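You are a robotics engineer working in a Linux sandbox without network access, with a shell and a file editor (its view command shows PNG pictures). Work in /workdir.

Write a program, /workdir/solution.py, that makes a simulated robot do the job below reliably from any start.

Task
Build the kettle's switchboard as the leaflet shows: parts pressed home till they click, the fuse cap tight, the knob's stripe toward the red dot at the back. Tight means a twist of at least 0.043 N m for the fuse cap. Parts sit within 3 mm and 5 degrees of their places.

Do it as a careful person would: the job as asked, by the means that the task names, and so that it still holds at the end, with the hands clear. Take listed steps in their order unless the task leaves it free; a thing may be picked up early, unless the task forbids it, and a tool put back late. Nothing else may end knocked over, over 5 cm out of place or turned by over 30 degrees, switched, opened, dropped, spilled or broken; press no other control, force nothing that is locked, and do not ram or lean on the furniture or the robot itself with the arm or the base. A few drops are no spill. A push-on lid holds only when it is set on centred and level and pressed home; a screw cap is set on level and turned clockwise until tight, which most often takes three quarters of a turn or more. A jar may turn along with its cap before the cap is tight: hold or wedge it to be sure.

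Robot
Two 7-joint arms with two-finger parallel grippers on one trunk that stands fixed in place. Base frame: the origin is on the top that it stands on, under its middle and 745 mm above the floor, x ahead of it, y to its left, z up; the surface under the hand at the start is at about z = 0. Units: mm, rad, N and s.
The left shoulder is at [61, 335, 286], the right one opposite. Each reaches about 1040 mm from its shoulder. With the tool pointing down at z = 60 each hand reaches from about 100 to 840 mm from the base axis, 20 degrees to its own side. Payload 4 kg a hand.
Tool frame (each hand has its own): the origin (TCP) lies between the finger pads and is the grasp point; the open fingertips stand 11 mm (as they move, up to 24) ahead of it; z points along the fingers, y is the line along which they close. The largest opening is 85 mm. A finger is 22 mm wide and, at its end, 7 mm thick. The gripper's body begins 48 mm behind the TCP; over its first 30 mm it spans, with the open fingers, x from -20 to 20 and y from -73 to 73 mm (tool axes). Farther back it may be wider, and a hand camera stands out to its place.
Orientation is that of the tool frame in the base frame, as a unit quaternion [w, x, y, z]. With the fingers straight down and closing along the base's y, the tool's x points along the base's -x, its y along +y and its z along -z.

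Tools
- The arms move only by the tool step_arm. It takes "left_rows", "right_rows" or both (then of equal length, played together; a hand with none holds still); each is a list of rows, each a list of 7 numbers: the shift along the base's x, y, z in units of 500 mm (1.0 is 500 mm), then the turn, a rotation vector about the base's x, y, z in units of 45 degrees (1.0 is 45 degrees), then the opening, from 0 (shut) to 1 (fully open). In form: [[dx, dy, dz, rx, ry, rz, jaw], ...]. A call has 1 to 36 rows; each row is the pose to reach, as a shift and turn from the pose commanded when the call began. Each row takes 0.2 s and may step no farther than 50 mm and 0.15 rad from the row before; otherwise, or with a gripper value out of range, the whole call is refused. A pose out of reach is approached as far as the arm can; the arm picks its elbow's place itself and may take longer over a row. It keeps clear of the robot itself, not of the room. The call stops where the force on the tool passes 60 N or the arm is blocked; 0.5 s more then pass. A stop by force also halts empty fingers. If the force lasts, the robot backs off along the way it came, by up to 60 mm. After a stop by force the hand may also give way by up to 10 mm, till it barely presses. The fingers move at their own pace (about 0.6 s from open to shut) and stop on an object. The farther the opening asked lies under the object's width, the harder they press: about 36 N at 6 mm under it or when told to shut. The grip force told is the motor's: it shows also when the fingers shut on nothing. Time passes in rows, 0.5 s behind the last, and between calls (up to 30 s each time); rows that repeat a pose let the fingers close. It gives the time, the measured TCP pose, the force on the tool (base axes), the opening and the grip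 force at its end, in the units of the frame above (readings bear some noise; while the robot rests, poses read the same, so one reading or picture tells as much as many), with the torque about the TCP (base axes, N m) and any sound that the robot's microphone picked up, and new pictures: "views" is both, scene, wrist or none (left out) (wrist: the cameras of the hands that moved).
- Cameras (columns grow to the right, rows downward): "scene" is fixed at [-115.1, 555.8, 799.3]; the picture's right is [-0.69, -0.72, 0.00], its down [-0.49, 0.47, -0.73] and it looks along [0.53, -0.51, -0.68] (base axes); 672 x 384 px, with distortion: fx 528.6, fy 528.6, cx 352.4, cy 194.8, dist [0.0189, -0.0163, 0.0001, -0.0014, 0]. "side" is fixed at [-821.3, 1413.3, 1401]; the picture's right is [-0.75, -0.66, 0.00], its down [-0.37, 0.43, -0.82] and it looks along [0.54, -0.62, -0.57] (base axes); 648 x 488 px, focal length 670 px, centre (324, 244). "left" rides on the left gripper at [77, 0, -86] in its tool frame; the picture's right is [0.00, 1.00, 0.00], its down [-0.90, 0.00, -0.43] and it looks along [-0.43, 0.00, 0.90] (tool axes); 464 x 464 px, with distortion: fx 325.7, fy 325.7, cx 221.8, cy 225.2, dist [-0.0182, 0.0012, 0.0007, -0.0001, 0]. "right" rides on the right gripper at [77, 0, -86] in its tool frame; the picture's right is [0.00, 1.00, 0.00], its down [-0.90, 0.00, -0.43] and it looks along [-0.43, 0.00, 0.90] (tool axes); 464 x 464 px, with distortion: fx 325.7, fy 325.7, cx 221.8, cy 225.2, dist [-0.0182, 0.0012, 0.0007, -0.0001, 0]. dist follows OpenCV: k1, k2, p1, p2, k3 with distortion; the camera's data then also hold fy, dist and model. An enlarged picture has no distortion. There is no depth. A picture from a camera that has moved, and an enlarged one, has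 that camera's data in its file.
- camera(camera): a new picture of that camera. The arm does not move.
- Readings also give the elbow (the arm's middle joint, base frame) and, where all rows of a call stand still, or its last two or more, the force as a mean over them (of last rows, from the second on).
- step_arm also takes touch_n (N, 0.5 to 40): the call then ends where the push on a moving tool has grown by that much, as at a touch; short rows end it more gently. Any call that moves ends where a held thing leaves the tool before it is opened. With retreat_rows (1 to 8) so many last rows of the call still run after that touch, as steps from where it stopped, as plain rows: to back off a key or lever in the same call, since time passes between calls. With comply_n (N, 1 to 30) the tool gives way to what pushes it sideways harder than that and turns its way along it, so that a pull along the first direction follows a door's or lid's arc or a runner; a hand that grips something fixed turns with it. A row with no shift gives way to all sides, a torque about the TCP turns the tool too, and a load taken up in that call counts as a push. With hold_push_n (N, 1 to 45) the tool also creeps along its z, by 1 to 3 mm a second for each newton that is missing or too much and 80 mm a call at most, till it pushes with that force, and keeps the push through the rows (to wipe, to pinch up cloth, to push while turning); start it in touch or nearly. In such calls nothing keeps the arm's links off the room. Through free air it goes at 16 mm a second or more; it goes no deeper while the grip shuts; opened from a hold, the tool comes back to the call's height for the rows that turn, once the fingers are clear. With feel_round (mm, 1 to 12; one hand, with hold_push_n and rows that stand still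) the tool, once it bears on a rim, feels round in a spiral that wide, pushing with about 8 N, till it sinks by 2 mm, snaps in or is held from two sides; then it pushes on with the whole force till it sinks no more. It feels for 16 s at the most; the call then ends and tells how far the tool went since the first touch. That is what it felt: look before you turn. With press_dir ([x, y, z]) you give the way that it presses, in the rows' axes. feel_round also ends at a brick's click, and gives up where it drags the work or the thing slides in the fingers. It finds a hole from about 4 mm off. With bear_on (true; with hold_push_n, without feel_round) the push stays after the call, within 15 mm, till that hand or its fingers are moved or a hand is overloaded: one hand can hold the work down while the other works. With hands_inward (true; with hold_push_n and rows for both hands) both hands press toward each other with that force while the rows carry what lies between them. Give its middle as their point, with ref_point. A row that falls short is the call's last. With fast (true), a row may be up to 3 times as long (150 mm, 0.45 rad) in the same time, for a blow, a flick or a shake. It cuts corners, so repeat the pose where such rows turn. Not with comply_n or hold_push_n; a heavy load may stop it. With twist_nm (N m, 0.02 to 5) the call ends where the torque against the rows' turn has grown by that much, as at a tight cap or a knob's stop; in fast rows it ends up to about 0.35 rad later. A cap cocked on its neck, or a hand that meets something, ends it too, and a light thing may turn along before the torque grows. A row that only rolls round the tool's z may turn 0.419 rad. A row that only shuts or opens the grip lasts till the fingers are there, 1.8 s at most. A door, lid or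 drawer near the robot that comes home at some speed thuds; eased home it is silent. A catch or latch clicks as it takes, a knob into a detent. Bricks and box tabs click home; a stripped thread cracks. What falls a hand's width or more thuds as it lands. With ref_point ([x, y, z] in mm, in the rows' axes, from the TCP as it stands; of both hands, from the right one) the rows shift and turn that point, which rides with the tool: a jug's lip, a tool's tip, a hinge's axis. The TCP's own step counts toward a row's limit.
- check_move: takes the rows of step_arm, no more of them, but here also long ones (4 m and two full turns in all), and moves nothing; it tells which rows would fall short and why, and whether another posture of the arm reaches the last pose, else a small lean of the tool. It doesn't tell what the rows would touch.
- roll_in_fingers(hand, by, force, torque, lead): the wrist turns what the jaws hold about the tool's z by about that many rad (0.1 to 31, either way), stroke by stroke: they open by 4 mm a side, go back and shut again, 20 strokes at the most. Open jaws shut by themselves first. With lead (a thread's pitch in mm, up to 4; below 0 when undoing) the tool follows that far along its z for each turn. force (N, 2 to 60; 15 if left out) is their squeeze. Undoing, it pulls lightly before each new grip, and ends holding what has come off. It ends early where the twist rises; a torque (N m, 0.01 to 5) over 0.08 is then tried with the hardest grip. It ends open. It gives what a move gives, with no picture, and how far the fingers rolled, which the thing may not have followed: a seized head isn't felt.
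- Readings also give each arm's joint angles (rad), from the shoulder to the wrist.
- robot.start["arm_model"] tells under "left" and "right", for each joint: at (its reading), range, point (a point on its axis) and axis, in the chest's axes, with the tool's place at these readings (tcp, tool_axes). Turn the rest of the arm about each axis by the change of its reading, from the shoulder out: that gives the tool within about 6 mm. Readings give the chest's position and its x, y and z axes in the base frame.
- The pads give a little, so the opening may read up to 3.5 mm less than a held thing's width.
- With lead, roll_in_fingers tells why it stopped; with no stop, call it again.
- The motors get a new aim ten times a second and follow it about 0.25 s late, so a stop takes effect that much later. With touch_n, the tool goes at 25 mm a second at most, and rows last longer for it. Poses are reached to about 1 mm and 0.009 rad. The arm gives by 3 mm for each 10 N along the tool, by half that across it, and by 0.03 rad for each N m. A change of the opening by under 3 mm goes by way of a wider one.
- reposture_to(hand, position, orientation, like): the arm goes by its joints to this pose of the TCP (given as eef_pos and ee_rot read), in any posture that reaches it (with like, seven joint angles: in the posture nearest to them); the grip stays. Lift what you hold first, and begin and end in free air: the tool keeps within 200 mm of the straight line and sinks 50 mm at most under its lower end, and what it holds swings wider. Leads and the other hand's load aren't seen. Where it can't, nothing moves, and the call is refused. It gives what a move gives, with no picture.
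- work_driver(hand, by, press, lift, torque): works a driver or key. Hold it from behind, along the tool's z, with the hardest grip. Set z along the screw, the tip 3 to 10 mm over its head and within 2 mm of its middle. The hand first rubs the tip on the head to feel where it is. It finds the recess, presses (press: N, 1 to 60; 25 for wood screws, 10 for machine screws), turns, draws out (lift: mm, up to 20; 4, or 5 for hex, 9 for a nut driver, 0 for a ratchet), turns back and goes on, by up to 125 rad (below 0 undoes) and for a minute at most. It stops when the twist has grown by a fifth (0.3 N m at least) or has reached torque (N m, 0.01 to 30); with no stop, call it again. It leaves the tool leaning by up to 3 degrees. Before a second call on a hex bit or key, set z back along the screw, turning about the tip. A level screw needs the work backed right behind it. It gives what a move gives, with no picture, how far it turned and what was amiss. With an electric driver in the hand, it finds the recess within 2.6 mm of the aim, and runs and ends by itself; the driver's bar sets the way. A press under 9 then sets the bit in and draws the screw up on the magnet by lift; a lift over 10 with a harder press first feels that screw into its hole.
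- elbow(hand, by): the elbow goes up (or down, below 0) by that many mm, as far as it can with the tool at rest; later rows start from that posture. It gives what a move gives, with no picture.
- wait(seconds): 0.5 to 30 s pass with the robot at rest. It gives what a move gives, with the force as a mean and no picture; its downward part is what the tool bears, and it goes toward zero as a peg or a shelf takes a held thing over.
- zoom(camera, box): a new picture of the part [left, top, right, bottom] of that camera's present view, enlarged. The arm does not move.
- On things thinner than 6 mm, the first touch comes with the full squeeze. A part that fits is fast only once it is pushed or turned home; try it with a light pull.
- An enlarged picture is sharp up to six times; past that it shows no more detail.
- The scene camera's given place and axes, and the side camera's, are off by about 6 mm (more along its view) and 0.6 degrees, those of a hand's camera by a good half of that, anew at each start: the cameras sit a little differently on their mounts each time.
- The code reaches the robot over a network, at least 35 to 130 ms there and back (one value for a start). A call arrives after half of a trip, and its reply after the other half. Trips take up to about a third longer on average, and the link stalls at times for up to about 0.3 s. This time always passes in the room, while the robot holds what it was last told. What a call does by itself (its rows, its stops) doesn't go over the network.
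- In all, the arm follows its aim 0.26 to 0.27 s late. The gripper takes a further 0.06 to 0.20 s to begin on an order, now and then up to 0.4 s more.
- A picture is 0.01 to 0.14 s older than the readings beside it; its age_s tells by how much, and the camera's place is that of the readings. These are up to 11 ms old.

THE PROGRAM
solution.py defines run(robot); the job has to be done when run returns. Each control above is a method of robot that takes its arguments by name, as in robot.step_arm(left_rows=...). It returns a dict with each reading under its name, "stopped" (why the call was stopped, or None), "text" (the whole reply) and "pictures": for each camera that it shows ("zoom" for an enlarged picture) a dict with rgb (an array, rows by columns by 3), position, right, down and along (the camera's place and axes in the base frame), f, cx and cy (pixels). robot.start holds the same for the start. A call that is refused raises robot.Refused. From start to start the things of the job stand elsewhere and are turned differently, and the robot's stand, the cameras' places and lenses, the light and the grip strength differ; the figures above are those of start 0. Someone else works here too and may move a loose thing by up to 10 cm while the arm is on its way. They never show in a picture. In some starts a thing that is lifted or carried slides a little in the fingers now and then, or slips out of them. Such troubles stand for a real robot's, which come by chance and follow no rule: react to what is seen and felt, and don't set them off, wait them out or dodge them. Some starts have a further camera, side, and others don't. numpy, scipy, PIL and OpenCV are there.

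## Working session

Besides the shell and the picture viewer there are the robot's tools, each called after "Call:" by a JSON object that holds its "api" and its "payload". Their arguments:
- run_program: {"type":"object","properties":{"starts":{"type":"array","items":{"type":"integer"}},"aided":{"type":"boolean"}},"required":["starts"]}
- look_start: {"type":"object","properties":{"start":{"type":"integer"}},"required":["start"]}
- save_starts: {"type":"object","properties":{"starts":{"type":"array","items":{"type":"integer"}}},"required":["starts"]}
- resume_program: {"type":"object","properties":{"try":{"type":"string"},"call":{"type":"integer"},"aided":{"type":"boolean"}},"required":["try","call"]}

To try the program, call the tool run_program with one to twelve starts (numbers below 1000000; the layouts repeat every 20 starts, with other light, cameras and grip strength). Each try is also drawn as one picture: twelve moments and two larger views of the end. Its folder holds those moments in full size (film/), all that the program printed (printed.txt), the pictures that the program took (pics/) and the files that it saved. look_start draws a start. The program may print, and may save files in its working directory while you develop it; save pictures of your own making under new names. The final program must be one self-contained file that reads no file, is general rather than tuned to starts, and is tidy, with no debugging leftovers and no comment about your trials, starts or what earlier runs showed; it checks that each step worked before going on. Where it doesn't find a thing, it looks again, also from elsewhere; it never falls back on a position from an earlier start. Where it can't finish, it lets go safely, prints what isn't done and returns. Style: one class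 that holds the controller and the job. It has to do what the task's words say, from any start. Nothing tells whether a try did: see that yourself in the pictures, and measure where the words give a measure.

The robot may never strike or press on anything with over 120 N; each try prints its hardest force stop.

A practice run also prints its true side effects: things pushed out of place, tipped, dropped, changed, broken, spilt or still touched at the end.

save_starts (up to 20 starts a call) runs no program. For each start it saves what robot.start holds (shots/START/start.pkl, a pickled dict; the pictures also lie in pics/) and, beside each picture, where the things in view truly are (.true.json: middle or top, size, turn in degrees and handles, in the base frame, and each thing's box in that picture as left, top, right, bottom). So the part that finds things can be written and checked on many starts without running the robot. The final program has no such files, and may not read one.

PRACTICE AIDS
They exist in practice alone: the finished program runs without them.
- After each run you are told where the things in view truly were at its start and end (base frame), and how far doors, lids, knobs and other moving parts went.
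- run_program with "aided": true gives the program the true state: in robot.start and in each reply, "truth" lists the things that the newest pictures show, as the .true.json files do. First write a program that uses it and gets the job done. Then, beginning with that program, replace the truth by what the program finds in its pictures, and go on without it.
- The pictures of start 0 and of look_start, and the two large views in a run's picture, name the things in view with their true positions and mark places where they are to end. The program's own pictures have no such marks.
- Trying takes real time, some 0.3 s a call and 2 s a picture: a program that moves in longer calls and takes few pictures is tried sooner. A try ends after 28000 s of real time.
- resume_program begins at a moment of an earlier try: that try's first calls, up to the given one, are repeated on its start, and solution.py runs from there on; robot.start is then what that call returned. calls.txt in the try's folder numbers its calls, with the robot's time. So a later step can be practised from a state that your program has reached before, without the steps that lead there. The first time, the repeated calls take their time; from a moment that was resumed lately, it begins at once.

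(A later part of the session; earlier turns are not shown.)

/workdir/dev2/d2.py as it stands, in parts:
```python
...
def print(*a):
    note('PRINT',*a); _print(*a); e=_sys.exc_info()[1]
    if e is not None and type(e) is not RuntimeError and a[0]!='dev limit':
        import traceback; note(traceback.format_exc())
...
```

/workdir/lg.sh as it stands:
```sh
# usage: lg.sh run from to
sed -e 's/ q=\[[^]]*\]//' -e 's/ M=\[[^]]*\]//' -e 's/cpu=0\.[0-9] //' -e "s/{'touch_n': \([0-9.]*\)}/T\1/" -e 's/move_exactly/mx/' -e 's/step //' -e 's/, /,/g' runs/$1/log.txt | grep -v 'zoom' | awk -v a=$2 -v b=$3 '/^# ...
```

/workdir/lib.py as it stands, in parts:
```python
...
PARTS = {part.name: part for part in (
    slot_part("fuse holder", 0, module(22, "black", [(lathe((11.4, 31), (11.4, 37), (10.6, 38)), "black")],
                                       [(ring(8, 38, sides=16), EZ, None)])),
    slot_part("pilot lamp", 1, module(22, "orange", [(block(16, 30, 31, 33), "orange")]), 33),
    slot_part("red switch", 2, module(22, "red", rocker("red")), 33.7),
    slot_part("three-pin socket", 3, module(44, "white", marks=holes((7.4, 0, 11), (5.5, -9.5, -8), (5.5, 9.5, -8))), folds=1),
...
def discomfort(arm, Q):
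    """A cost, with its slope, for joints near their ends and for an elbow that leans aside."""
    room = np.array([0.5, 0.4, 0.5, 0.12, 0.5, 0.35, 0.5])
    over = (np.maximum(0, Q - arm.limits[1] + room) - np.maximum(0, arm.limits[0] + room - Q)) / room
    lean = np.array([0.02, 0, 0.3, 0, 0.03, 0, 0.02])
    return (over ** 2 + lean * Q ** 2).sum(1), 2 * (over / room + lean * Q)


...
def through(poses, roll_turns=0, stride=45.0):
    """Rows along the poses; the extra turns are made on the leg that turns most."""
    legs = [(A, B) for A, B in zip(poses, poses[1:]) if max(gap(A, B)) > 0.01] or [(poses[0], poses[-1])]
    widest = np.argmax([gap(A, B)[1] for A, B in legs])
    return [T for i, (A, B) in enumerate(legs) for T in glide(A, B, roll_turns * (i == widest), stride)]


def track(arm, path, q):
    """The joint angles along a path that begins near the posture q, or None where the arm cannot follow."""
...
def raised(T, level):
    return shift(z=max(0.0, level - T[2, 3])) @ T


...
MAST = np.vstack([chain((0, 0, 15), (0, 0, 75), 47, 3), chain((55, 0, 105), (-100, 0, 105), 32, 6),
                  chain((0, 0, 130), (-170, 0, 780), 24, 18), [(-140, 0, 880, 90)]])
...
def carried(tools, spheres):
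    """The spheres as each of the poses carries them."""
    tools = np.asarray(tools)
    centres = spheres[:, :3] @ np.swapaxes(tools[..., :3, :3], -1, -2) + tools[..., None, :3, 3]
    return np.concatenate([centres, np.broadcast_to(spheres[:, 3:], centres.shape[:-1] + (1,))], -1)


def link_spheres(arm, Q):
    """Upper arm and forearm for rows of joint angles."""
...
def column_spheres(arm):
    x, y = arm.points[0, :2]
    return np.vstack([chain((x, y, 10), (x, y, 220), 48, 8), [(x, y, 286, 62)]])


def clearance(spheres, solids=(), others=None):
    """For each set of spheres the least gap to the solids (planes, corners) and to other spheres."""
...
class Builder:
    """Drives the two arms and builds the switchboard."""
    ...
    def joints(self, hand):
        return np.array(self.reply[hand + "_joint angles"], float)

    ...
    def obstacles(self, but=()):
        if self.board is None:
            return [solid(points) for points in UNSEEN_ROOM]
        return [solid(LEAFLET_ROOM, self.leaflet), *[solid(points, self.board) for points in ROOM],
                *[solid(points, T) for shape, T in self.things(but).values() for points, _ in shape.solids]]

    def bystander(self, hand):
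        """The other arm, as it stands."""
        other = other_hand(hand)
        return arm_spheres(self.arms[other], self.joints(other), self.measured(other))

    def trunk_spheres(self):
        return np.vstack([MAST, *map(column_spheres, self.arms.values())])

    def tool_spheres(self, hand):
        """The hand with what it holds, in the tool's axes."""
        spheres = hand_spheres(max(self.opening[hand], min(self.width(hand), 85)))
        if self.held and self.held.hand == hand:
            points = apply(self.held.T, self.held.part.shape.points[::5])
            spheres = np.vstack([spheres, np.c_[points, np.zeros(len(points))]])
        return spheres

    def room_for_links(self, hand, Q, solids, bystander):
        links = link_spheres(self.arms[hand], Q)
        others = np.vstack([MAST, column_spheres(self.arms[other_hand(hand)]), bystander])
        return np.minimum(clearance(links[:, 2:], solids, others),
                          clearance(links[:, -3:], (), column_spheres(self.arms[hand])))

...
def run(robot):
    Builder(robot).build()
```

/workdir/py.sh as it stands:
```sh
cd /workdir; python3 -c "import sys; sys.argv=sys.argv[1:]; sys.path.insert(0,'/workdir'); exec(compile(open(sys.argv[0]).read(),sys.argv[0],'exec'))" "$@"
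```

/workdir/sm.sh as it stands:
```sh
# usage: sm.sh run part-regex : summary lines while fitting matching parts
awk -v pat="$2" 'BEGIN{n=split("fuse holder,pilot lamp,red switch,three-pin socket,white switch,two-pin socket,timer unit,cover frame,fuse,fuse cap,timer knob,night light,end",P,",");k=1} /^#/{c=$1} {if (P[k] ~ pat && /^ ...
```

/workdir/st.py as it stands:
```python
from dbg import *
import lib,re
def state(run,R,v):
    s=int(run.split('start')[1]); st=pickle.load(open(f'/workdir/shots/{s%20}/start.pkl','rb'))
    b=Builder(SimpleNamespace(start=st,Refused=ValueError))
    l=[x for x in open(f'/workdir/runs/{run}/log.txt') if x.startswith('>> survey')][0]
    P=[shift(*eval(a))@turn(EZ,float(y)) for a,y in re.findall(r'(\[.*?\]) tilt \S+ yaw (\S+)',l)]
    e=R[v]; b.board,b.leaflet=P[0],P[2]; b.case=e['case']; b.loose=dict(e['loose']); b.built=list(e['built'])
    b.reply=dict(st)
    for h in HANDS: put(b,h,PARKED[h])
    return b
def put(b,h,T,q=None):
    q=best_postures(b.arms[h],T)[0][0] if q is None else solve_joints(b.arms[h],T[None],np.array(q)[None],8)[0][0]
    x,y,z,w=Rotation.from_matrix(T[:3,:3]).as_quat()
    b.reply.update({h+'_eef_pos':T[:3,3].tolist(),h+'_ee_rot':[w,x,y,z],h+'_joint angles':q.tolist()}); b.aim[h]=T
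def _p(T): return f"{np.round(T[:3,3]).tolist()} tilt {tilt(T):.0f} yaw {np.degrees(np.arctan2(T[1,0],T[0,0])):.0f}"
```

```bash
cd /workdir && mkdir -p keep/src_027 && cp src/*.py keep/src_027/ && ls runs/027_start16 && sh sm.sh 027_start16 'red switch|white switch' 200
```

```text
calls.txt
film
film.png
log.txt
pics
printed.txt
solution.py
views.pkl
way198.pkl
way199.pkl
way203.pkl
way204.pkl
way209.pkl
way211.pkl
way215.pkl
way216.pkl
way221.pkl
way222.pkl
#132 plan red switch right cost 0.56 w 40 spare 18 grasp [-7.0,0.0,40.53] r[0.0,0.0,180.0] slant 0 seat [330.0,-3.2,49.0] tilt 0.0 yaw 89.9
#134 look_at_part red switch sup 0.71 col 0.90 [340.7,-230.1,9.0] tilt 0.0 yaw 74.4 moved [0.9 0.1]
#138 PRINT Trouble with the red switch: the fingers did not close on it as they should.
#146 search red switch cover frame [214.4,-58.7,26.7] tilt 12.6 yaw -89.3; fuse [385.4,250.8,9.0] tilt 0.0 yaw -90.1; timer unit [443.8,-424.0,7.2] tilt 19.4 yaw -58.7; two-pin socket [120.0,-67.5,3.8
#146 plan red switch right cost 0.53 w 40 spare 18 grasp [-7.0,0.0,40.53] r[0.0,0.0,180.0] slant 0 seat [330.0,-3.2,49.0] tilt 0.0 yaw 89.9
#148 look_at_part red switch sup 0.71 col 0.89 [400.4,-255.6,9.0] tilt 0.0 yaw 76.4 moved [0.8 0. ]
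#154 sight_held [-6.9,0.03,-39.31] r[-0.0,0.0,180.0] sure True at [329.0,-1.5,101.3] tilt 0.4 yaw 89.7
#158 sight_held [-6.66,0.45,-39.33] r[-0.0,-0.0,180.0] sure True at [330.9,-4.1,63.1] tilt 0.3 yaw 89.9
#168 fit_in_place red switch sup 0.66 col 0.40 [0.2,0.7,0.0] tilt 0.0 yaw 0.4
#168 confirm True
#168 fit ========== red switch done
#191 plan white switch right cost 0.65 w 40 spare 18 grasp [7.0,0.0,40.53] r[0.0,0.0,0.0] slant 0 seat [329.7,-71.4,49.0] tilt 0.0 yaw -90.1
#194 look_at_part white switch sup 0.72 col 0.90 [156.4,129.7,9.0] tilt 0.0 yaw -102.0 moved [0.2 0.1]
#198 find_way right NONE [155.3,123.2,79.6] tilt 179.7 yaw 78.4 -> [329.7,-77.8,141.9] tilt 179.9 yaw 89.9
#198 find_way right NONE [155.3,123.2,79.6] tilt 179.7 yaw 78.4 -> [329.7,-77.8,141.9] tilt 179.9 yaw 89.9
#198 find_way right NONE [155.3,123.2,79.6] tilt 179.7 yaw 78.4 -> [329.7,-77.8,141.9] tilt 179.9 yaw 89.9
#198 find_way right NONE [155.3,123.2,79.6] tilt 179.7 yaw 78.4 -> [329.7,-77.8,141.9] tilt 179.9 yaw 89.9
#198 find_way right NONE [155.3,123.2,79.6] tilt 179.7 yaw 78.4 -> [329.7,-77.8,141.9] tilt 179.9 yaw 89.9
#198 find_way right NONE [155.3,123.2,79.6] tilt 179.7 yaw 78.4 -> [329.7,-77.8,141.9] tilt 179.9 yaw 89.9
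#198 find_way right NONE [155.3,123.2,79.6] tilt 179.7 yaw 78.4 -> [329.7,-77.8,141.9] tilt 179.9 yaw 89.9
#198 find_way right NONE [155.3,123.2,79.6] tilt 179.7 yaw 78.4 -> [329.7,-77.8,141.9] tilt 179.9 yaw 89.9
#198 PRINT Trouble with the white switch: the way with it is barred.
#199 find_way right NONE [155.3,123.0,139.6] tilt 179.7 yaw 78.4 -> [198.7,133.7,79.9] tilt 179.9 yaw 78.4
#199 find_way right NONE [155.3,123.0,139.6] tilt 179.7 yaw 78.4 -> [198.7,133.7,79.9] tilt 179.9 yaw 78.4
#199 find_way right NONE [155.3,123.0,139.6] tilt 179.7 yaw 78.4 -> [198.7,133.7,79.9] tilt 179.9 yaw 78.4
#199 find_way right NONE [155.3,123.0,139.6] tilt 179.7 yaw 78.4 -> [198.7,229.7,79.9] tilt 179.9 yaw 78.4
#199 find_way right NONE [155.3,123.0,139.6] tilt 179.7 yaw 78.4 -> [198.7,229.7,79.9] tilt 179.9 yaw 78.4
#199 find_way right NONE [155.3,123.0,139.6] tilt 179.7 yaw 78.4 -> [198.7,229.7,79.9] tilt 179.9 yaw 78.4
#199 find_way right NONE [155.3,123.0,139.6] tilt 179.7 yaw 78.4 -> [282.7,169.7,79.9] tilt 179.9 yaw 78.4
#199 find_way right NONE [155.3,123.0,139.6] tilt 179.7 yaw 78.4 -> [282.7,169.7,79.9] tilt 179.9 yaw 78.4
#199 find_way right NONE [155.3,123.0,139.6] tilt 179.7 yaw 78.4 -> [282.7,169.7,79.9] tilt 179.9 yaw 78.4
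#199 find_way right NONE [155.3,123.0,139.6] tilt 179.7 yaw 78.4 -> [203.5,134.6,79.9] tilt 179.9 yaw 123.4
#199 find_way right NONE [155.3,123.0,139.6] tilt 179.7 yaw 78.4 -> [203.5,134.6,79.9] tilt 179.9 yaw 123.4
#199 find_way right NONE [155.3,123.0,139.6] tilt 179.7 yaw 78.4 -> [203.5,134.6,79.9] tilt 179.9 yaw 123.4
#199 find_way right NONE [155.3,123.0,139.6] tilt 179.7 yaw 78.4 -> [203.5,230.6,79.9] tilt 179.9 yaw 123.4
#199 find_way right NONE [155.3,123.0,139.6] tilt 179.7 yaw 78.4 -> [203.5,230.6,79.9] tilt 179.9 yaw 123.4
#199 find_way right NONE [155.3,123.0,139.6] tilt 179.7 yaw 78.4 -> [203.5,230.6,79.9] tilt 179.9 yaw 123.4
#199 find_way right NONE [155.3,123.0,139.6] tilt 179.7 yaw 78.4 -> [287.5,170.6,79.9] tilt 179.9 yaw 123.4
#199 find_way right NONE [155.3,123.0,139.6] tilt 179.7 yaw 78.4 -> [287.5,170.6,79.9] tilt 179.9 yaw 123.4
#199 find_way right NONE [155.3,123.0,139.6] tilt 179.7 yaw 78.4 -> [287.5,170.6,79.9] tilt 179.9 yaw 123.4
#199 find_way right NONE [155.3,123.0,139.6] tilt 179.7 yaw 78.4 -> [194.6,136.5,79.9] tilt 179.9 yaw 33.4
#199 find_way right NONE [155.3,123.0,139.6] tilt 179.7 yaw 78.4 -> [194.6,136.5,79.9] tilt 179.9 yaw 33.4
#199 find_way right NONE [155.3,123.0,139.6] tilt 179.7 yaw 78.4 -> [194.6,136.5,79.9] tilt 179.9 yaw 33.4
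#199 find_way right NONE [155.3,123.0,139.6] tilt 179.7 yaw 78.4 -> [194.6,232.5,79.9] tilt 179.9 yaw 33.4
#199 find_way right NONE [155.3,123.0,139.6] tilt 179.7 yaw 78.4 -> [194.6,232.5,79.9] tilt 179.9 yaw 33.4
#199 find_way right NONE [155.3,123.0,139.6] tilt 179.7 yaw 78.4 -> [194.6,232.5,79.9] tilt 179.9 yaw 33.4
#203 find_way right NONE [154.9,123.1,95.0] tilt 179.7 yaw 78.4 -> [290.0,-540.0,320.0] tilt 180.0 yaw -0.0
#203 find_way right NONE [154.9,123.1,95.0] tilt 179.7 yaw 78.4 -> [290.0,-540.0,320.0] tilt 180.0 yaw -0.0
#203 find_way right NONE [154.9,123.1,95.0] tilt 179.7 yaw 78.4 -> [290.0,-540.0,320.0] tilt 180.0 yaw -0.0
#204 find_way right NONE [154.9,123.1,95.0] tilt 179.7 yaw 78.4 -> [290.0,-540.0,320.0] tilt 180.0 yaw -0.0
#204 find_way right NONE [154.9,123.1,95.0] tilt 179.7 yaw 78.4 -> [290.0,-540.0,320.0] tilt 180.0 yaw -0.0
#204 find_way right NONE [154.9,123.1,95.0] tilt 179.7 yaw 78.4 -> [290.0,-540.0,320.0] tilt 180.0 yaw -0.0
#209 find_way right NONE [154.9,123.1,95.0] tilt 179.7 yaw 78.4 -> [290.0,-540.0,320.0] tilt 180.0 yaw -0.0
#209 find_way right NONE [154.9,123.1,95.0] tilt 179.7 yaw 78.4 -> [290.0,-540.0,320.0] tilt 180.0 yaw -0.0
#209 find_way right NONE [154.9,123.1,95.0] tilt 179.7 yaw 78.4 -> [290.0,-540.0,320.0] tilt 180.0 yaw -0.0
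#211 find_way right NONE [154.9,123.1,95.0] tilt 179.7 yaw 78.4 -> [290.0,-540.0,320.0] tilt 180.0 yaw -0.0
#211 find_way right NONE [154.9,123.1,95.0] tilt 179.7 yaw 78.4 -> [290.0,-540.0,320.0] tilt 180.0 yaw -0.0
#211 find_way right NONE [154.9,123.1,95.0] tilt 179.7 yaw 78.4 -> [290.0,-540.0,320.0] tilt 180.0 yaw -0.0
#215 find_way right NONE [154.9,123.1,95.0] tilt 179.7 yaw 78.4 -> [290.0,-540.0,320.0] tilt 180.0 yaw -0.0
#215 find_way right NONE [154.9,123.1,95.0] tilt 179.7 yaw 78.4 -> [290.0,-540.0,320.0] tilt 180.0 yaw -0.0
#215 find_way right NONE [154.9,123.1,95.0] tilt 179.7 yaw 78.4 -> [290.0,-540.0,320.0] tilt 180.0 yaw -0.0
#216 find_way right NONE [154.9,123.1,95.0] tilt 179.7 yaw 78.4 -> [290.0,-540.0,320.0] tilt 180.0 yaw -0.0
#216 find_way right NONE [154.9,123.1,95.0] tilt 179.7 yaw 78.4 -> [290.0,-540.0,320.0] tilt 180.0 yaw -0.0
#216 find_way right NONE [154.9,123.1,95.0] tilt 179.7 yaw 78.4 -> [290.0,-540.0,320.0] tilt 180.0 yaw -0.0
#221 find_way right NONE [154.9,123.1,95.0] tilt 179.7 yaw 78.4 -> [396.6,-420.0,319.5] tilt 155.0 yaw -0.0
#221 find_way right NONE [154.9,123.1,95.0] tilt 179.7 yaw 78.4 -> [396.6,-420.0,319.5] tilt 155.0 yaw -0.0
#221 find_way right NONE [154.9,123.1,95.0] tilt 179.7 yaw 78.4 -> [396.6,-420.0,319.5] tilt 155.0 yaw -0.0
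#221 find_way right NONE [154.9,123.1,95.0] tilt 179.7 yaw 78.4 -> [396.6,-160.0,319.5] tilt 155.0 yaw -0.0
#221 find_way right NONE [154.9,123.1,95.0] tilt 179.7 yaw 78.4 -> [396.6,-160.0,319.5] tilt 155.0 yaw -0.0
#221 find_way right NONE [154.9,123.1,95.0] tilt 179.7 yaw 78.4 -> [396.6,-160.0,319.5] tilt 155.0 yaw -0.0
#221 find_way right NONE [154.9,123.1,95.0] tilt 179.7 yaw 78.4 -> [223.0,-160.0,344.0] tilt 180.0 yaw -0.0
#221 find_way right NONE [154.9,123.1,95.0] tilt 179.7 yaw 78.4 -> [223.0,-160.0,344.0] tilt 180.0 yaw -0.0
#221 find_way right NONE [154.9,123.1,95.0] tilt 179.7 yaw 78.4 -> [223.0,-160.0,344.0] tilt 180.0 yaw -0.0
#221 find_way right NONE [154.9,123.1,95.0] tilt 179.7 yaw 78.4 -> [223.0,-420.0,344.0] tilt 180.0 yaw -0.0
#221 find_way right NONE [154.9,123.1,95.0] tilt 179.7 yaw 78.4 -> [223.0,-420.0,344.0] tilt 180.0 yaw -0.0
#221 find_way right NONE [154.9,123.1,95.0] tilt 179.7 yaw 78.4 -> [223.0,-420.0,344.0] tilt 180.0 yaw -0.0
#221 search white switch cover frame [214.4,-58.7,26.7] tilt 12.6 yaw -89.3; fuse [385.4,250.8,9.0] tilt 0.0 yaw -90.1; timer unit [443.8,-424.0,7.2] tilt 19.4 yaw -58.7; two-pin socket [120.0,-67.5,3
#221 plan white switch right cost 0.68 w 22 spare 18 grasp [0.0,0.0,48.01] r[0.0,0.0,90.0] slant 0 seat [329.7,-71.4,49.0] tilt 0.0 yaw 89.9
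#221 find_way right NONE [154.9,123.1,95.0] tilt 179.7 yaw 78.4 -> [156.3,129.7,102.0] tilt 180.0 yaw -12.0
#221 find_way right NONE [154.9,123.1,95.0] tilt 179.7 yaw 78.4 -> [156.3,129.7,102.0] tilt 180.0 yaw -12.0
#221 find_way right NONE [154.9,123.1,95.0] tilt 179.7 yaw 78.4 -> [156.3,129.7,102.0] tilt 180.0 yaw -12.0
#221 find_way right NONE [154.9,123.1,95.0] tilt 179.7 yaw 78.4 -> [156.3,129.7,102.0] tilt 180.0 yaw -12.0
#221 PRINT Trouble with the white switch: the way to it is barred.
#222 plan white switch right cost 0.74 w 22 spare 18 grasp [0.0,0.0,48.01] r[-0.0,-0.0,-90.0] slant 0 seat [329.7,-71.4,49.0] tilt 0.0 yaw -90.1
#222 find_way right NONE [154.9,123.2,140.1] tilt 179.7 yaw 78.4 -> [156.3,129.7,102.0] tilt 180.0 yaw 168.0
#222 find_way right NONE [154.9,123.2,140.1] tilt 179.7 yaw 78.4 -> [156.3,129.7,102.0] tilt 180.0 yaw 168.0
#222 find_way right NONE [154.9,123.2,140.1] tilt 179.7 yaw 78.4 -> [156.3,129.7,102.0] tilt 180.0 yaw 168.0
#222 find_way right NONE [154.9,123.2,140.1] tilt 179.7 yaw 78.4 -> [156.3,129.7,102.0] tilt 180.0 yaw 168.0
#222 PRINT Trouble with the white switch: the way to it is barred.
#222 plan white switch right cost 0.89 w 40 spare 18 grasp [7.0,0.0,40.53] r[0.0,0.0,0.0] slant 0 seat [329.7,-71.4,49.0] tilt 0.0 yaw -90.1
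#222 find_way right NONE [154.9,123.2,140.1] tilt 179.7 yaw 78.4 -> [157.8,136.6,94.5] tilt 180.0 yaw -102.0
#222 find_way right NONE [154.9,123.2,140.1] tilt 179.7 yaw 78.4 -> [157.8,136.6,94.5] tilt 180.0 yaw -102.0
#222 find_way right NONE [154.9,123.2,140.1] tilt 179.7 yaw 78.4 -> [157.8,136.6,94.5] tilt 180.0 yaw -102.0
#222 find_way right NONE [154.9,123.2,140.1] tilt 179.7 yaw 78.4 -> [157.8,136.6,94.5] tilt 180.0 yaw -102.0
#222 PRINT Trouble with the white switch: the way to it is barred.
#222 plan white switch left cost 1.04 w 40 spare 18 grasp [-4.93,0.0,43.89] r[0.0,-15.0,0.0] slant 15 seat [329.7,-71.4,49.0] tilt 0.0 yaw 89.9
#222 find_way right NONE [154.9,123.2,140.1] tilt 179.7 yaw 78.4 -> [290.0,-540.0,320.0] tilt 180.0 yaw -0.0
#222 find_way right NONE [154.9,123.2,140.1] tilt 179.7 yaw 78.4 -> [290.0,-540.0,320.0] tilt 180.0 yaw -0.0
#222 find_way right NONE [154.9,123.2,140.1] tilt 179.7 yaw 78.4 -> [290.0,-540.0,320.0] tilt 180.0 yaw -0.0
#222 find_way left NONE [290.0,540.0,320.0] tilt 179.6 yaw 0.0 -> [152.9,113.5,96.4] tilt 165.0 yaw -102.0
#222 find_way left NONE [290.0,540.0,320.0] tilt 179.6 yaw 0.0 -> [152.9,113.5,96.4] tilt 165.0 yaw -102.0
#222 find_way left NONE [290.0,540.0,320.0] tilt 179.6 yaw 0.0 -> [152.9,113.5,96.4] tilt 165.0 yaw -102.0
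#222 find_way left NONE [290.0,540.0,320.0] tilt 179.6 yaw 0.0 -> [152.9,113.5,96.4] tilt 165.0 yaw -102.0
#222 PRINT Trouble with the white switch: the way to it is barred.
#222 plan white switch left cost 1.27 w 40 spare 18 grasp [-4.1,0.0,40.81] r[-23.5,0.0,178.5] slant 15 seat [329.7,-71.4,49.0] tilt 0.0 yaw -90.1
#222 find_way right NONE [154.9,123.2,140.1] tilt 179.7 yaw 78.4 -> [290.0,-540.0,320.0] tilt 180.0 yaw -0.0
#222 find_way right NONE [154.9,123.2,140.1] tilt 179.7 yaw 78.4 -> [290.0,-540.0,320.0] tilt 180.0 yaw -0.0
#222 find_way right NONE [154.9,123.2,140.1] tilt 179.7 yaw 78.4 -> [290.0,-540.0,320.0] tilt 180.0 yaw -0.0
#222 find_way left NONE [290.0,540.0,320.0] tilt 179.6 yaw 0.0 -> [153.0,114.3,93.3] tilt 165.0 yaw 78.0
#222 find_way left NONE [290.0,540.0,320.0] tilt 179.6 yaw 0.0 -> [153.0,114.3,93.3] tilt 165.0 yaw 78.0
#222 find_way left NONE [290.0,540.0,320.0] tilt 179.6 yaw 0.0 -> [153.0,114.3,93.3] tilt 165.0 yaw 78.0
#222 find_way left NONE [290.0,540.0,320.0] tilt 179.6 yaw 0.0 -> [153.0,114.3,93.3] tilt 165.0 yaw 78.0
#222 PRINT Trouble with the white switch: the way to it is barred.
#222 plan white switch left cost 1.29 w 22 spare 18 grasp [-0.0,-6.3,49.02] r[11.8,-11.8,89.4] slant 15 seat [329.7,-71.4,49.0] tilt 0.0 yaw 89.9
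#222 find_way right NONE [154.9,123.2,140.1] tilt 179.7 yaw 78.4 -> [290.0,-540.0,320.0] tilt 180.0 yaw -0.0
#222 find_way right NONE [154.9,123.2,140.1] tilt 179.7 yaw 78.4 -> [290.0,-540.0,320.0] tilt 180.0 yaw -0.0
#222 find_way right NONE [154.9,123.2,140.1] tilt 179.7 yaw 78.4 -> [290.0,-540.0,320.0] tilt 180.0 yaw -0.0
#222 find_way left NONE [290.0,540.0,320.0] tilt 179.6 yaw 0.0 -> [173.9,126.0,101.5] tilt 165.0 yaw -12.0
#222 find_way left NONE [290.0,540.0,320.0] tilt 179.6 yaw 0.0 -> [173.9,126.0,101.5] tilt 165.0 yaw -12.0
#222 find_way left NONE [290.0,540.0,320.0] tilt 179.6 yaw 0.0 -> [173.9,126.0,101.5] tilt 165.0 yaw -12.0
#222 find_way left NONE [290.0,540.0,320.0] tilt 179.6 yaw 0.0 -> [173.9,126.0,101.5] tilt 165.0 yaw -12.0
#222 PRINT Trouble with the white switch: the way to it is barred.
#222 PRINT dev limit
```

View /workdir/runs/027_start16/film.png

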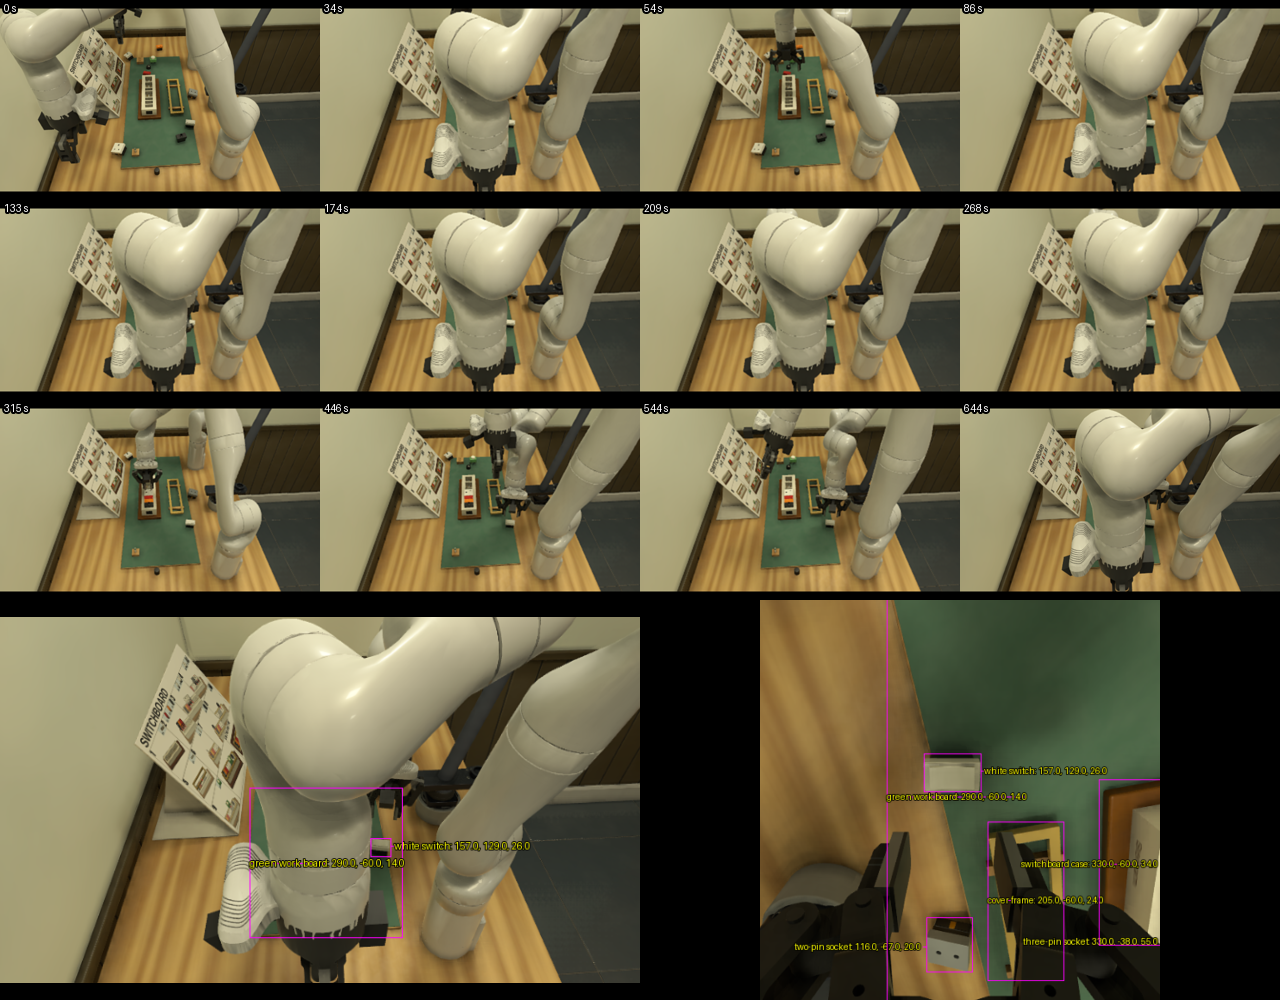

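```bash
cd /workdir && sed -i 's/| grep -v "sight_case True"/| grep -v "sight_case True" | uniq/' sm.sh && grep -v 'find_way' runs/027_start16/log.txt | awk '/^#19[0-9] /||/^#20[0-3] /' | cut -c1-260; cat > /tmp/w5.py <<'E'
from st import *
from st import _p
def load(run,n):
    s=int(run.split('start')[1]); st=pickle.load(open(f'/workdir/shots/{s%20}/start.pkl','rb'))
    b=Builder(SimpleNamespace(start=st,Refused=ValueError))
    d,held,hand,goal,posture=pickle.load(open(f'/workdir/runs/{run}/way{n}.pkl','rb'))
    b.__dict__.update(d)
    if held: b.held=SimpleNamespace(part=PARTS[held[0]],T=held[1],hand=held[2])
    return b,hand,goal,posture
if __name__=='__main__':
  for n in (198,203):
    b,h,goal,q=load('027_start16',n); arm=b.arms[h]; now=b.joints(h); S=b.aim[h]
    print(now,q,discomfort(arm,np.array([now,q]))[0])
    solids,by=b.obstacles(),b.bystander(h); sp=b.tool_spheres(h); others=np.vstack([b.trunk_spheres(),by])
    for z in (0,170,230,300,380):
        A=raised(S,z); p=through([S,A]); Q=track(arm,p,now)
        print(z,None if Q is None else (Q[-1].round(2),b.room_for_links(h,Q,solids,by).round(1)),clearance(carried(p,sp),solids,others).round(1))
    L=link_spheres(arm,now)[0]
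    print(clearance(L[:,None],(),MAST).round(),clearance(L[:,None],(),column_spheres(b.arms['left'])).round(),clearance(L[:,None],(),by).round(),clearance(L[:,None],solids).round())
    print(b.room_for_links(h,now[None],solids,by), L.round())
E
sh py.sh /tmp/w5.py
```

```text
#190 cpu=0.0 zoom left v85 confirm None None
#191 cpu=0.1 zoom left v86 confirm [330. -38.  54.] 86.81
#192 t=327.4 cpu=7.0 step left 14 travel<park  p=[289.7, 539.2, 318.4] F=[-0.4, -0.1, 0.6] M=[0.0, -0.04, 0.0] w=21.6 q=[1.1, -0.5, 1.3, 1.8, 0.4, 1.4, 0.2]  e=[-0.3, -0.8, -1.6]
#193 t=332.8 cpu=0.4 step right 16 travel<go  p=[154.2, 123.1, 94.6] F=[0.4, 0.8, -0.4] M=[-0.02, 0.0, 0.02] w=58.4 q=[-1.3, -0.8, -2.3, 1.7, -0.7, 1.0, 0.7]  e=[-0.8, 0.4, 0.1]
#194 cpu=0.0 zoom right v87 look_at_part [156. 130.  26.] 91.61000000000001
#195 t=334.5 cpu=0.4 step right 2 pick<advance  p=[154.9, 122.7, 77.7] F=[0.1, -0.1, -0.4] M=[0.01, 0.0, 0.03] w=58.4 q=[-1.3, -0.8, -2.3, 1.8, -0.7, 0.9, 0.7]  e=[-0.1, -0.2, 1.2]
#196 t=337.6 cpu=0.0 step right 12 feel_way<pick {'touch_n': 6} p=[156.0, 123.3, 49.5] F=[0.2, 0.5, -0.8] M=[-0.01, -0.01, -0.02] w=57.5 q=[-1.3, -0.8, -2.4, 1.8, -0.7, 0.9, 0.7]  e=[1.0, 0.4, -0.0]
#197 t=339.3 cpu=0.0 step right 1 grip<pick  p=[155.8, 123.3, 49.9] F=[-0.8, -0.9, -1.0] M=[-0.04, 0.0, -0.01] w=40.0 q=[-1.3, -0.8, -2.4, 1.8, -0.7, 0.9, 0.7]  e=[0.6, 0.3, 0.4]
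#198 t=340.9 cpu=0.0 step right 4 pick<advance  p=[155.5, 123.7, 80.0] F=[0.1, -0.3, -0.2] M=[0.0, -0.02, 0.0] w=40.0 q=[-1.3, -0.8, -2.3, 1.7, -0.7, 0.9, 0.6]  e=[0.3, 0.7, 0.5]
#199 t=373.8 cpu=327.8 step right 8 lay_aside<recover  p=[155.3, 122.4, 139.5] F=[-1.1, 0.1, -0.6] M=[-0.02, -0.01, 0.04] w=40.0 q=[-1.3, -0.7, -2.2, 1.7, -0.6, 1.1, 0.6]  e=[-0.0, -0.8, -0.1]
#200 t=408.4 cpu=950.2 step right 20 lay_aside<recover {'touch_n': 4} p=[155.1, 122.7, 58.8] F=[0.2, 0.8, 0.0] M=[0.0, -0.01, 0.0] w=40.0 q=[-1.3, -0.8, -2.4, 1.8, -0.7, 0.9, 0.7]  e=[-0.2, -0.3, -1.0]
#201 t=409.9 cpu=0.0 step right 15 lay_aside<recover {'touch_n': 4} p=[155.4, 122.9, 49.8] F=[0.8, -0.2, 0.6] M=[0.01, 0.01, 0.02] w=40.0 q=[-1.3, -0.8, -2.4, 1.8, -0.7, 0.9, 0.7] stopped in row 4 (right hand): the force on the tool changed by as much as was a
#202 t=411.2 cpu=0.1 step right 1 grip<let_go  p=[155.3, 124.0, 49.8] F=[0.3, 0.4, 0.0] M=[0.03, 0.01, -0.01] w=46.8 q=[-1.3, -0.8, -2.4, 1.8, -0.7, 0.9, 0.7]  e=[-0.0, 1.0, -0.1]
#203 t=412.6 cpu=0.0 step right 4 back_off<recover  p=[154.4, 123.4, 95.3] F=[-0.3, 0.2, -0.6] M=[0.0, 0.0, -0.03] w=46.8 q=[-1.3, -0.8, -2.3, 1.7, -0.7, 1.0, 0.6]  e=[-0.7, 0.5, 0.4]
[-1.319 -0.78  -2.33   1.745 -0.689  0.923  0.648] [ 0.29   0.445 -0.615  1.995 -2.792 -0.805 -2.677] [1.686 0.778]
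0 (array([-1.21, -0.88, -2.11,  1.75, -0.86,  1.04,  0.78]), array([-33.1], dtype=float32)) [29.7]
170 (array([-1.07, -0.97, -1.66,  1.64, -0.97,  1.46,  0.87]), array([-23.9, -44.6, -49.1], dtype=float32)) [40. 40. 40.]
230 (array([-1.06, -0.99, -1.47,  1.54, -0.99,  1.67,  0.89]), array([-20.9, -40. , -42.2, -50.4], dtype=float32)) [40. 40. 40. 40.]
300 (array([-1.08, -0.88, -1.45,  1.38, -0.9 ,  1.78,  0.81]), array([-18.1, -35.3, -40.9, -46.8, -38.9], dtype=float32)) [40. 40. 40. 40. 40.]
380 (array([-1.14, -0.76, -1.49,  1.15, -0.82,  1.92,  0.69]), array([-18.6, -36.2, -41.3, -47.7, -41. , -21.2,  -2.8], dtype=float32)) [40. 40. 40. 40. 40. 40. 40.]
[40. 40. 40. 40. 40. 40. 40. 13. 34. 40. 40. 40. 40.] [40. 40. 40. 40. 40. 40. 40. 40. 40. 40. 40. 40. 40.] [40. 40. 40. 40. 40. 40. 40. 40. 40. 40. 40. 40. 40.] [40. 40. 40. 40. 40. 40. 40. 40. 40. 40. 40. 40. 40.]
[12.515] [[  55. -331.  286.   60.]
 [  43. -290.  328.   58.]
 [  31. -249.  370.   54.]
 [  18. -208.  413.   52.]
 [   6. -167.  455.   50.]
 [  -6. -126.  497.   50.]
 [ -18.  -85.  539.   56.]
 [ -30.  -44.  582.   60.]
 [   7.  -11.  543.   54.]
 [  43.   23.  505.   48.]
 [  80.   56.  467.   46.]
 [ 117.   90.  428.   46.]
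 [ 154.  124.  390.   52.]]
[-1.297 -0.763 -2.293  1.735 -0.677  0.962  0.639] [ 0.987 -0.345  1.381  1.831  0.344  1.39   0.317] [1.633 0.597]
0 (array([-1.19, -0.86, -2.08,  1.73, -0.85,  1.08,  0.77]), array([-32.1], dtype=float32)) [40.]
170 (array([-1.09, -0.87, -1.8 ,  1.64, -0.87,  1.35,  0.8 ]), array([-17.3, -36.3], dtype=float32)) [40. 40.]
230 (array([-1.06, -0.99, -1.46,  1.54, -0.99,  1.68,  0.89]), array([-19. , -39. , -41.7, -50.7], dtype=float32)) [40. 40. 40. 40.]
300 (array([-1.08, -0.88, -1.45,  1.38, -0.9 ,  1.78,  0.81]), array([-15.7, -33.7, -40.6, -47.2, -38.6], dtype=float32)) [40. 40. 40. 40. 40.]
380 (array([-1.14, -0.76, -1.49,  1.15, -0.82,  1.92,  0.69]), array([-15.9, -33.9, -40.7, -47.6, -39.1, -19.1,  -2.2], dtype=float32)) [40. 40. 40. 40. 40. 40. 40.]
[40. 40. 40. 40. 40. 40. 40. 14. 33. 40. 40. 40. 40.] [40. 40. 40. 40. 40. 40. 40. 40. 40. 40. 40. 40. 40.] [40. 40. 40. 40. 40. 40. 40. 40. 40. 40. 40. 40. 40.] [40. 40. 40. 40. 40. 40. 40. 40. 40. 40. 40. 40. 40.]
[13.756] [[  55. -331.  286.   60.]
 [  42. -291.  329.   58.]
 [  29. -251.  372.   54.]
 [  16. -211.  415.   52.]
 [   4. -171.  458.   50.]
 [  -9. -131.  501.   50.]
 [ -22.  -91.  544.   56.]
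 [ -35.  -51.  587.   60.]
 [   3.  -16.  550.   54.]
 [  40.   18.  514.   48.]
 [  78.   53.  477.   46.]
 [ 116.   88.  441.   46.]
 [ 153.  123.  405.   52.]]
```

```bash
cd /workdir && grep -E ' (step|repo) right ' runs/027_start16/log.txt | grep -E 'travel|swing' | sed -E 's/ F=.*q=/ q=/; s/cpu=[0-9.]* //; s/ e=.*//' | cut -c1-140; for r in runs/027_*; do echo $r $(grep -c 'find_way.*NONE' $r/log.txt) $(grep -c REFUSED $r/log.txt) $(tail -1 $r/log.txt) $(grep -oE 'q=\[[^]]*\]' $r/log.txt | tr -d 'q=[]' | awk -F, '$3>1.9||$3<-1.9' | wc -l); done
```

```text
#5 t=13.7 step right 20 travel<park  p=[307.5, -490.6, 321.2] q=[-0.7, -0.0, -0.1, 1.8, -0.0, 1.3, 1.0] 
#6 t=14.9 step right 3 travel<park  p=[289.7, -541.1, 321.3] q=[-0.7, 0.0, 0.0, 1.8, 0.0, 1.3, 0.7] 
#10 t=24.4 step right 9 travel<go  p=[394.1, -160.4, 322.2] q=[-0.7, -0.2, -1.2, 2.0, 0.1, 0.9, -0.6] 
#12 t=33.8 step right 1 travel<go  p=[395.1, -161.3, 321.0] q=[-0.6, -0.2, -1.1, 2.0, 0.1, 0.9, -0.5] 
#14 t=36.2 step right 4 travel<go  p=[308.6, -57.9, 203.1] q=[0.0, 0.5, -1.2, 1.9, 0.5, 1.1, -1.4] 
#16 t=39.7 step right 12 travel<go  p=[325.6, -56.4, 184.0] q=[-0.1, 0.9, -1.5, 1.9, 0.9, 1.3, -0.1] 
#18 t=44.5 step right 12 travel<park  p=[292.1, -538.4, 320.3] q=[-1.7, 0.8, -2.0, 1.8, 0.8, 1.7, -0.3] 
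#52 t=83.0 repo right 0 swing<travel  p=[324.6, -427.2, 237.7] q=[-1.1, 0.3, -0.9, 1.9, 0.2, 1.2, 0.2] 
#53 t=86.2 repo right 0 swing<travel  p=[396.7, -419.8, 319.3] q=[-0.4, -0.2, 0.0, 2.1, -0.2, 0.9, 0.5] 
#61 t=90.8 step right 6 travel<go  p=[397.3, -160.6, 318.9] q=[-0.3, -0.1, -0.9, 2.0, 0.2, 0.9, -0.7] 
#68 t=93.5 step right 4 travel<go  p=[223.7, -161.4, 344.6] q=[-0.2, -0.3, -0.7, 1.9, -0.2, 1.4, -0.5] 
#76 t=97.0 step right 6 travel<go  p=[220.7, -420.9, 345.2] q=[-0.3, -0.3, 0.2, 2.0, 0.1, 1.5, 0.4] 
#85 t=132.6 step right 15 travel<go  p=[203.8, 199.4, 96.2] q=[1.0, 0.9, -0.6, 1.4, 0.5, 1.0, -1.5] 
#91 t=141.5 step right 5 travel<carry  p=[331.7, 41.5, 141.7] q=[0.5, 0.6, -0.7, 1.7, 0.4, 1.0, -1.3] 
#101 t=156.9 step right 12 travel<go  p=[330.7, 41.2, 138.0] q=[0.3, 0.8, -1.1, 1.7, 0.8, 1.1, -0.0] 
#108 t=173.8 step right 20 travel<go  p=[263.0, -491.4, 87.4] q=[-1.0, 0.3, -0.4, 2.4, 0.3, 0.4, -0.9] 
#109 t=174.6 step right 1 travel<go  p=[260.7, -518.0, 85.0] q=[-1.0, 0.4, -0.3, 2.3, 0.3, 0.4, -0.9] 
#115 t=187.7 step right 20 travel<carry  p=[322.0, -62.8, 138.3] q=[0.1, 0.6, -1.0, 2.0, 0.7, 0.9, -0.3] 
#116 t=189.0 step right 3 travel<carry  p=[330.5, 12.9, 140.9] q=[0.2, 0.8, -1.1, 1.8, 0.8, 1.1, -0.0] 
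#133 t=216.2 step right 6 travel<go  p=[340.3, -234.9, 95.8] q=[-0.5, 0.6, -1.1, 2.3, 0.9, 0.7, 0.1] 
#140 t=228.6 step right 10 travel<go  p=[396.1, -160.8, 320.0] q=[-0.7, -0.2, -1.2, 2.0, 0.1, 0.9, -0.5] 
#144 t=231.5 step right 4 travel<go  p=[221.9, -159.9, 344.3] q=[-0.4, -0.3, -0.8, 1.9, -0.2, 1.5, -0.4] 
#147 t=238.9 step right 10 travel<go  p=[397.5, -264.3, 94.0] q=[-0.4, 0.6, -0.8, 2.1, 0.6, 0.7, 0.5] 
#153 t=249.1 step right 8 travel<carry  p=[329.0, -8.1, 140.7] q=[0.3, 0.6, -0.8, 1.8, 0.6, 1.0, 0.2] 
#169 t=278.3 step right 13 travel<park  p=[293.4, -537.2, 321.0] q=[-1.0, 0.0, -0.3, 1.8, 0.0, 1.3, 0.7] 
#193 t=332.8 step right 16 travel<go  p=[154.2, 123.1, 94.6] q=[-1.3, -0.8, -2.3, 1.7, -0.7, 1.0, 0.7] 
runs/027_start0 0 0 real 1851 rss 294 0
runs/027_start13 0 0 real 2064 rss 324 0
runs/027_start15 0 0 real 2011 rss 302 3
runs/027_start16 95 0 real 5415 rss 306 12
runs/027_start17 0 0 real 1866 rss 284 2
runs/027_start3 0 0 real 1819 rss 287 0
runs/027_start9 0 0 real 1908 rss 301 0
```

```bash
cd /workdir && sh sm.sh 027_start13 'cover frame|timer knob' 230 | cut -c1-260; echo; sh sm.sh 027_start15 'timer knob' 200; sh lg.sh 027_start15 355 380 200 | grep -v '^>>'
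```

```text
#261 PRINT Trouble with the cover frame: no hand can get at it.
#279 search cover frame fuse [385.0,350.2,9.0] tilt 0.0 yaw -89.9; night light [212.4,-112.7,9.0] tilt 0.0 yaw 175.1; timer knob [300.7,-165.4,9.0] tilt 0.0 yaw 8.6; fuse cap [370.8,396.3,32.1] tilt 164.7 yaw -113.5; cover frame [
#279 plan cover frame left cost 0.53 w 60 spare 18 grasp [40.0,-0.0,17.9] r[0.0,0.0,180.0] slant 0 seat [329.3,39.8,62.0] tilt 0.0 yaw -89.8
#281 look_at_part cover frame sup 0.59 col 0.90 [204.3,40.2,19.0] tilt 0.0 yaw -89.8 moved [1.5 0.1]
#287 sight_held [40.61,1.01,-17.87] r[-0.2,0.0,179.9] sure True at [329.7,39.4,101.7] tilt 0.5 yaw -90.1
#293 sight_held [40.59,0.99,-17.99] r[-0.5,0.0,179.9] sure True at [328.7,40.8,73.2] tilt 0.3 yaw -90.1
#303 fit_in_place cover frame sup 0.62 col 0.71 [-0.3,0.4,0.0] tilt 0.0 yaw 0.1
#303 confirm True
#303 fit ========== cover frame done
#354 plan timer knob left cost 1.02 w 25 spare 18 grasp [0.0,0.0,27.87] r[0.0,0.0,180.0] slant 0 seat [331.0,-49.7,73.3] tilt 0.0 yaw -89.8
#357 look_at_part timer knob sup 0.82 col 0.93 [300.4,-164.7,9.0] tilt 0.0 yaw 8.6 moved [0.7 0. ]
#363 sight_held [0.26,0.87,-27.99] r[-0.2,-0.0,-179.4] sure True at [329.8,-49.5,100.1] tilt 0.3 yaw -89.4
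#367 sight_held [0.45,0.98,-27.98] r[-0.1,0.0,-180.0] sure True at [329.4,-50.0,85.1] tilt 0.3 yaw -90.4
#377 fit_in_place timer knob sup 0.82 col 0.91 [-0.1,-0.7,0.0] tilt 0.0 yaw -2.3
#377 confirm True
#377 fit ========== timer knob done

#349 plan timer knob right cost 1.32 w 25 spare 18 grasp [0.0,0.0,27.87] r[0.0,0.0,180.0] slant 24 seat [380.3,-99.6,73.3] tilt 0.0 yaw -90.0
#351 look_at_part timer knob sup 0.80 col 0.49 [414.7,-390.5,4.8] tilt 17.8 yaw -79.5 moved [1.7 6.4]
#357 sight_held [1.31,0.01,-29.22] r[-3.4,0.1,177.8] sure False at [382.9,-98.6,102.3] tilt 2.2 yaw -92.6
#361 sight_held [1.34,0.03,-29.13] r[-4.1,0.2,177.7] sure False at [379.9,-100.6,84.4] tilt 0.9 yaw -90.0
#370 PRINT The timer knob sits at its depth,but no click was heard.
#373 fit_in_place timer knob sup 0.77 col 0.89 [-0.3,0.1,0.0] tilt 0.0 yaw -0.5
#373 confirm True
#373 fit ========== timer knob done
#355 t=788.9 right 4 pick<advance  p=[413.8,-399.0,61.3] F=[0.1,-0.2,-0.1] w=25.2  e=[-0.9,0.0,-0.4]
#356 t=791.6 right 7 travel<carry  p=[382.9,-99.9,131.5] F=[0.6,0.7,0.0] w=25.2  e=[2.6,0.1,1.4]
#358 t=794.3 cpu=1.8 right 1 insert<advance  p=[383.0,-100.2,128.1] F=[0.4,0.5,0.6] w=25.2  e=[2.7,-0.5,0.9]
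#359 t=795.5 right 3 feel_way<insert T6 p=[379.8,-101.0,113.6] F=[0.5,-0.3,-0.6] w=25.2  e=[-0.5,-1.3,-0.6]
#362 t=798.8 cpu=2.0 right 1 insert<advance  p=[380.2,-100.6,111.9] F=[-0.3,-0.6,-0.2] w=25.2  e=[-0.1,-0.8,-0.8]
#363 t=800.8 right 7 feel_way<insert T5 p=[380.1,-100.1,102.4] F=[0.3,1.2,-0.5] w=25.2  e=[-0.2,-0.3,-0.1]
#364 t=802.2 right 1 grip<let_go  p=[380.1,-100.3,102.2] F=[-0.2,0.1,0.2] w=32.4  e=[-0.1,-0.4,-0.2]
#365 t=803.5 right 3 stand_over<press  p=[380.1,-99.4,124.1] F=[0.7,0.0,-0.6] w=32.4  e=[-0.1,0.5,0.6]
#366 t=804.5 right 2 stand_over<press  p=[380.5,-100.1,123.8] F=[0.0,-0.1,0.4] w=0.3  e=[0.3,-0.3,0.3]
#367 t=806.9 right 9 feel_way<press T18 p=[380.7,-100.9,111.0] F=[-3.0,-1.9,14.5] w=0.3 heard: snap,pop e=[0.5,-1.1,5.0]
#368 t=808.1 right 3 press<advance  p=[380.0,-99.7,121.9] F=[0.0,-1.3,-0.4] w=0.3  e=[-0.2,0.1,-1.6]
#369 t=811.0 right 11 feel_way<press T27.0 p=[379.5,-100.5,111.0] F=[-6.3,-5.8,18.5] w=0.3  e=[-0.7,-0.7,7.7]
#370 t=812.2 right 3 press<advance  p=[379.5,-99.1,123.2] F=[0.1,0.7,-0.5] w=0.3  e=[-0.7,0.7,-0.3]
PRINT The timer knob sits at its depth,but no click was heard.
#371 t=813.2 right 2 confirm<g  p=[378.8,-98.5,138.5] F=[-0.9,-0.5,-0.7] w=0.3  e=[-1.2,1.1,0.1]
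#374 t=826.9 cpu=8.3 right 20 travel<go  p=[444.2,-185.8,109.8] F=[0.0,0.2,-0.2] w=51.7  e=[1.1,-0.4,0.9]
#375 t=829.5 right 10 travel<go  p=[474.5,-229.4,92.8] F=[0.6,0.4,-0.9] w=51.7  e=[-0.3,-1.0,-1.3]
#377 t=831.1 right 2 pick<advance  p=[476.0,-228.1,74.4] F=[-0.1,-0.4,0.4] w=51.7  e=[0.6,0.3,-1.7]
#378 t=834.2 right 12 feel_way<pick T6 p=[474.5,-228.8,48.7] F=[-0.4,0.2,0.4] w=51.7  e=[-0.9,-0.4,-0.4]
#379 t=835.9 right 1 grip<pick  p=[474.5,-228.9,48.6] F=[-0.5,-0.7,0.2] w=34.1  e=[-0.7,-0.4,-0.4]
#380 t=837.3 right 4 pick<advance  p=[475.0,-228.9,79.2] F=[0.7,-0.1,-0.7] w=34.1  e=[-0.2,-0.4,0.2]
```

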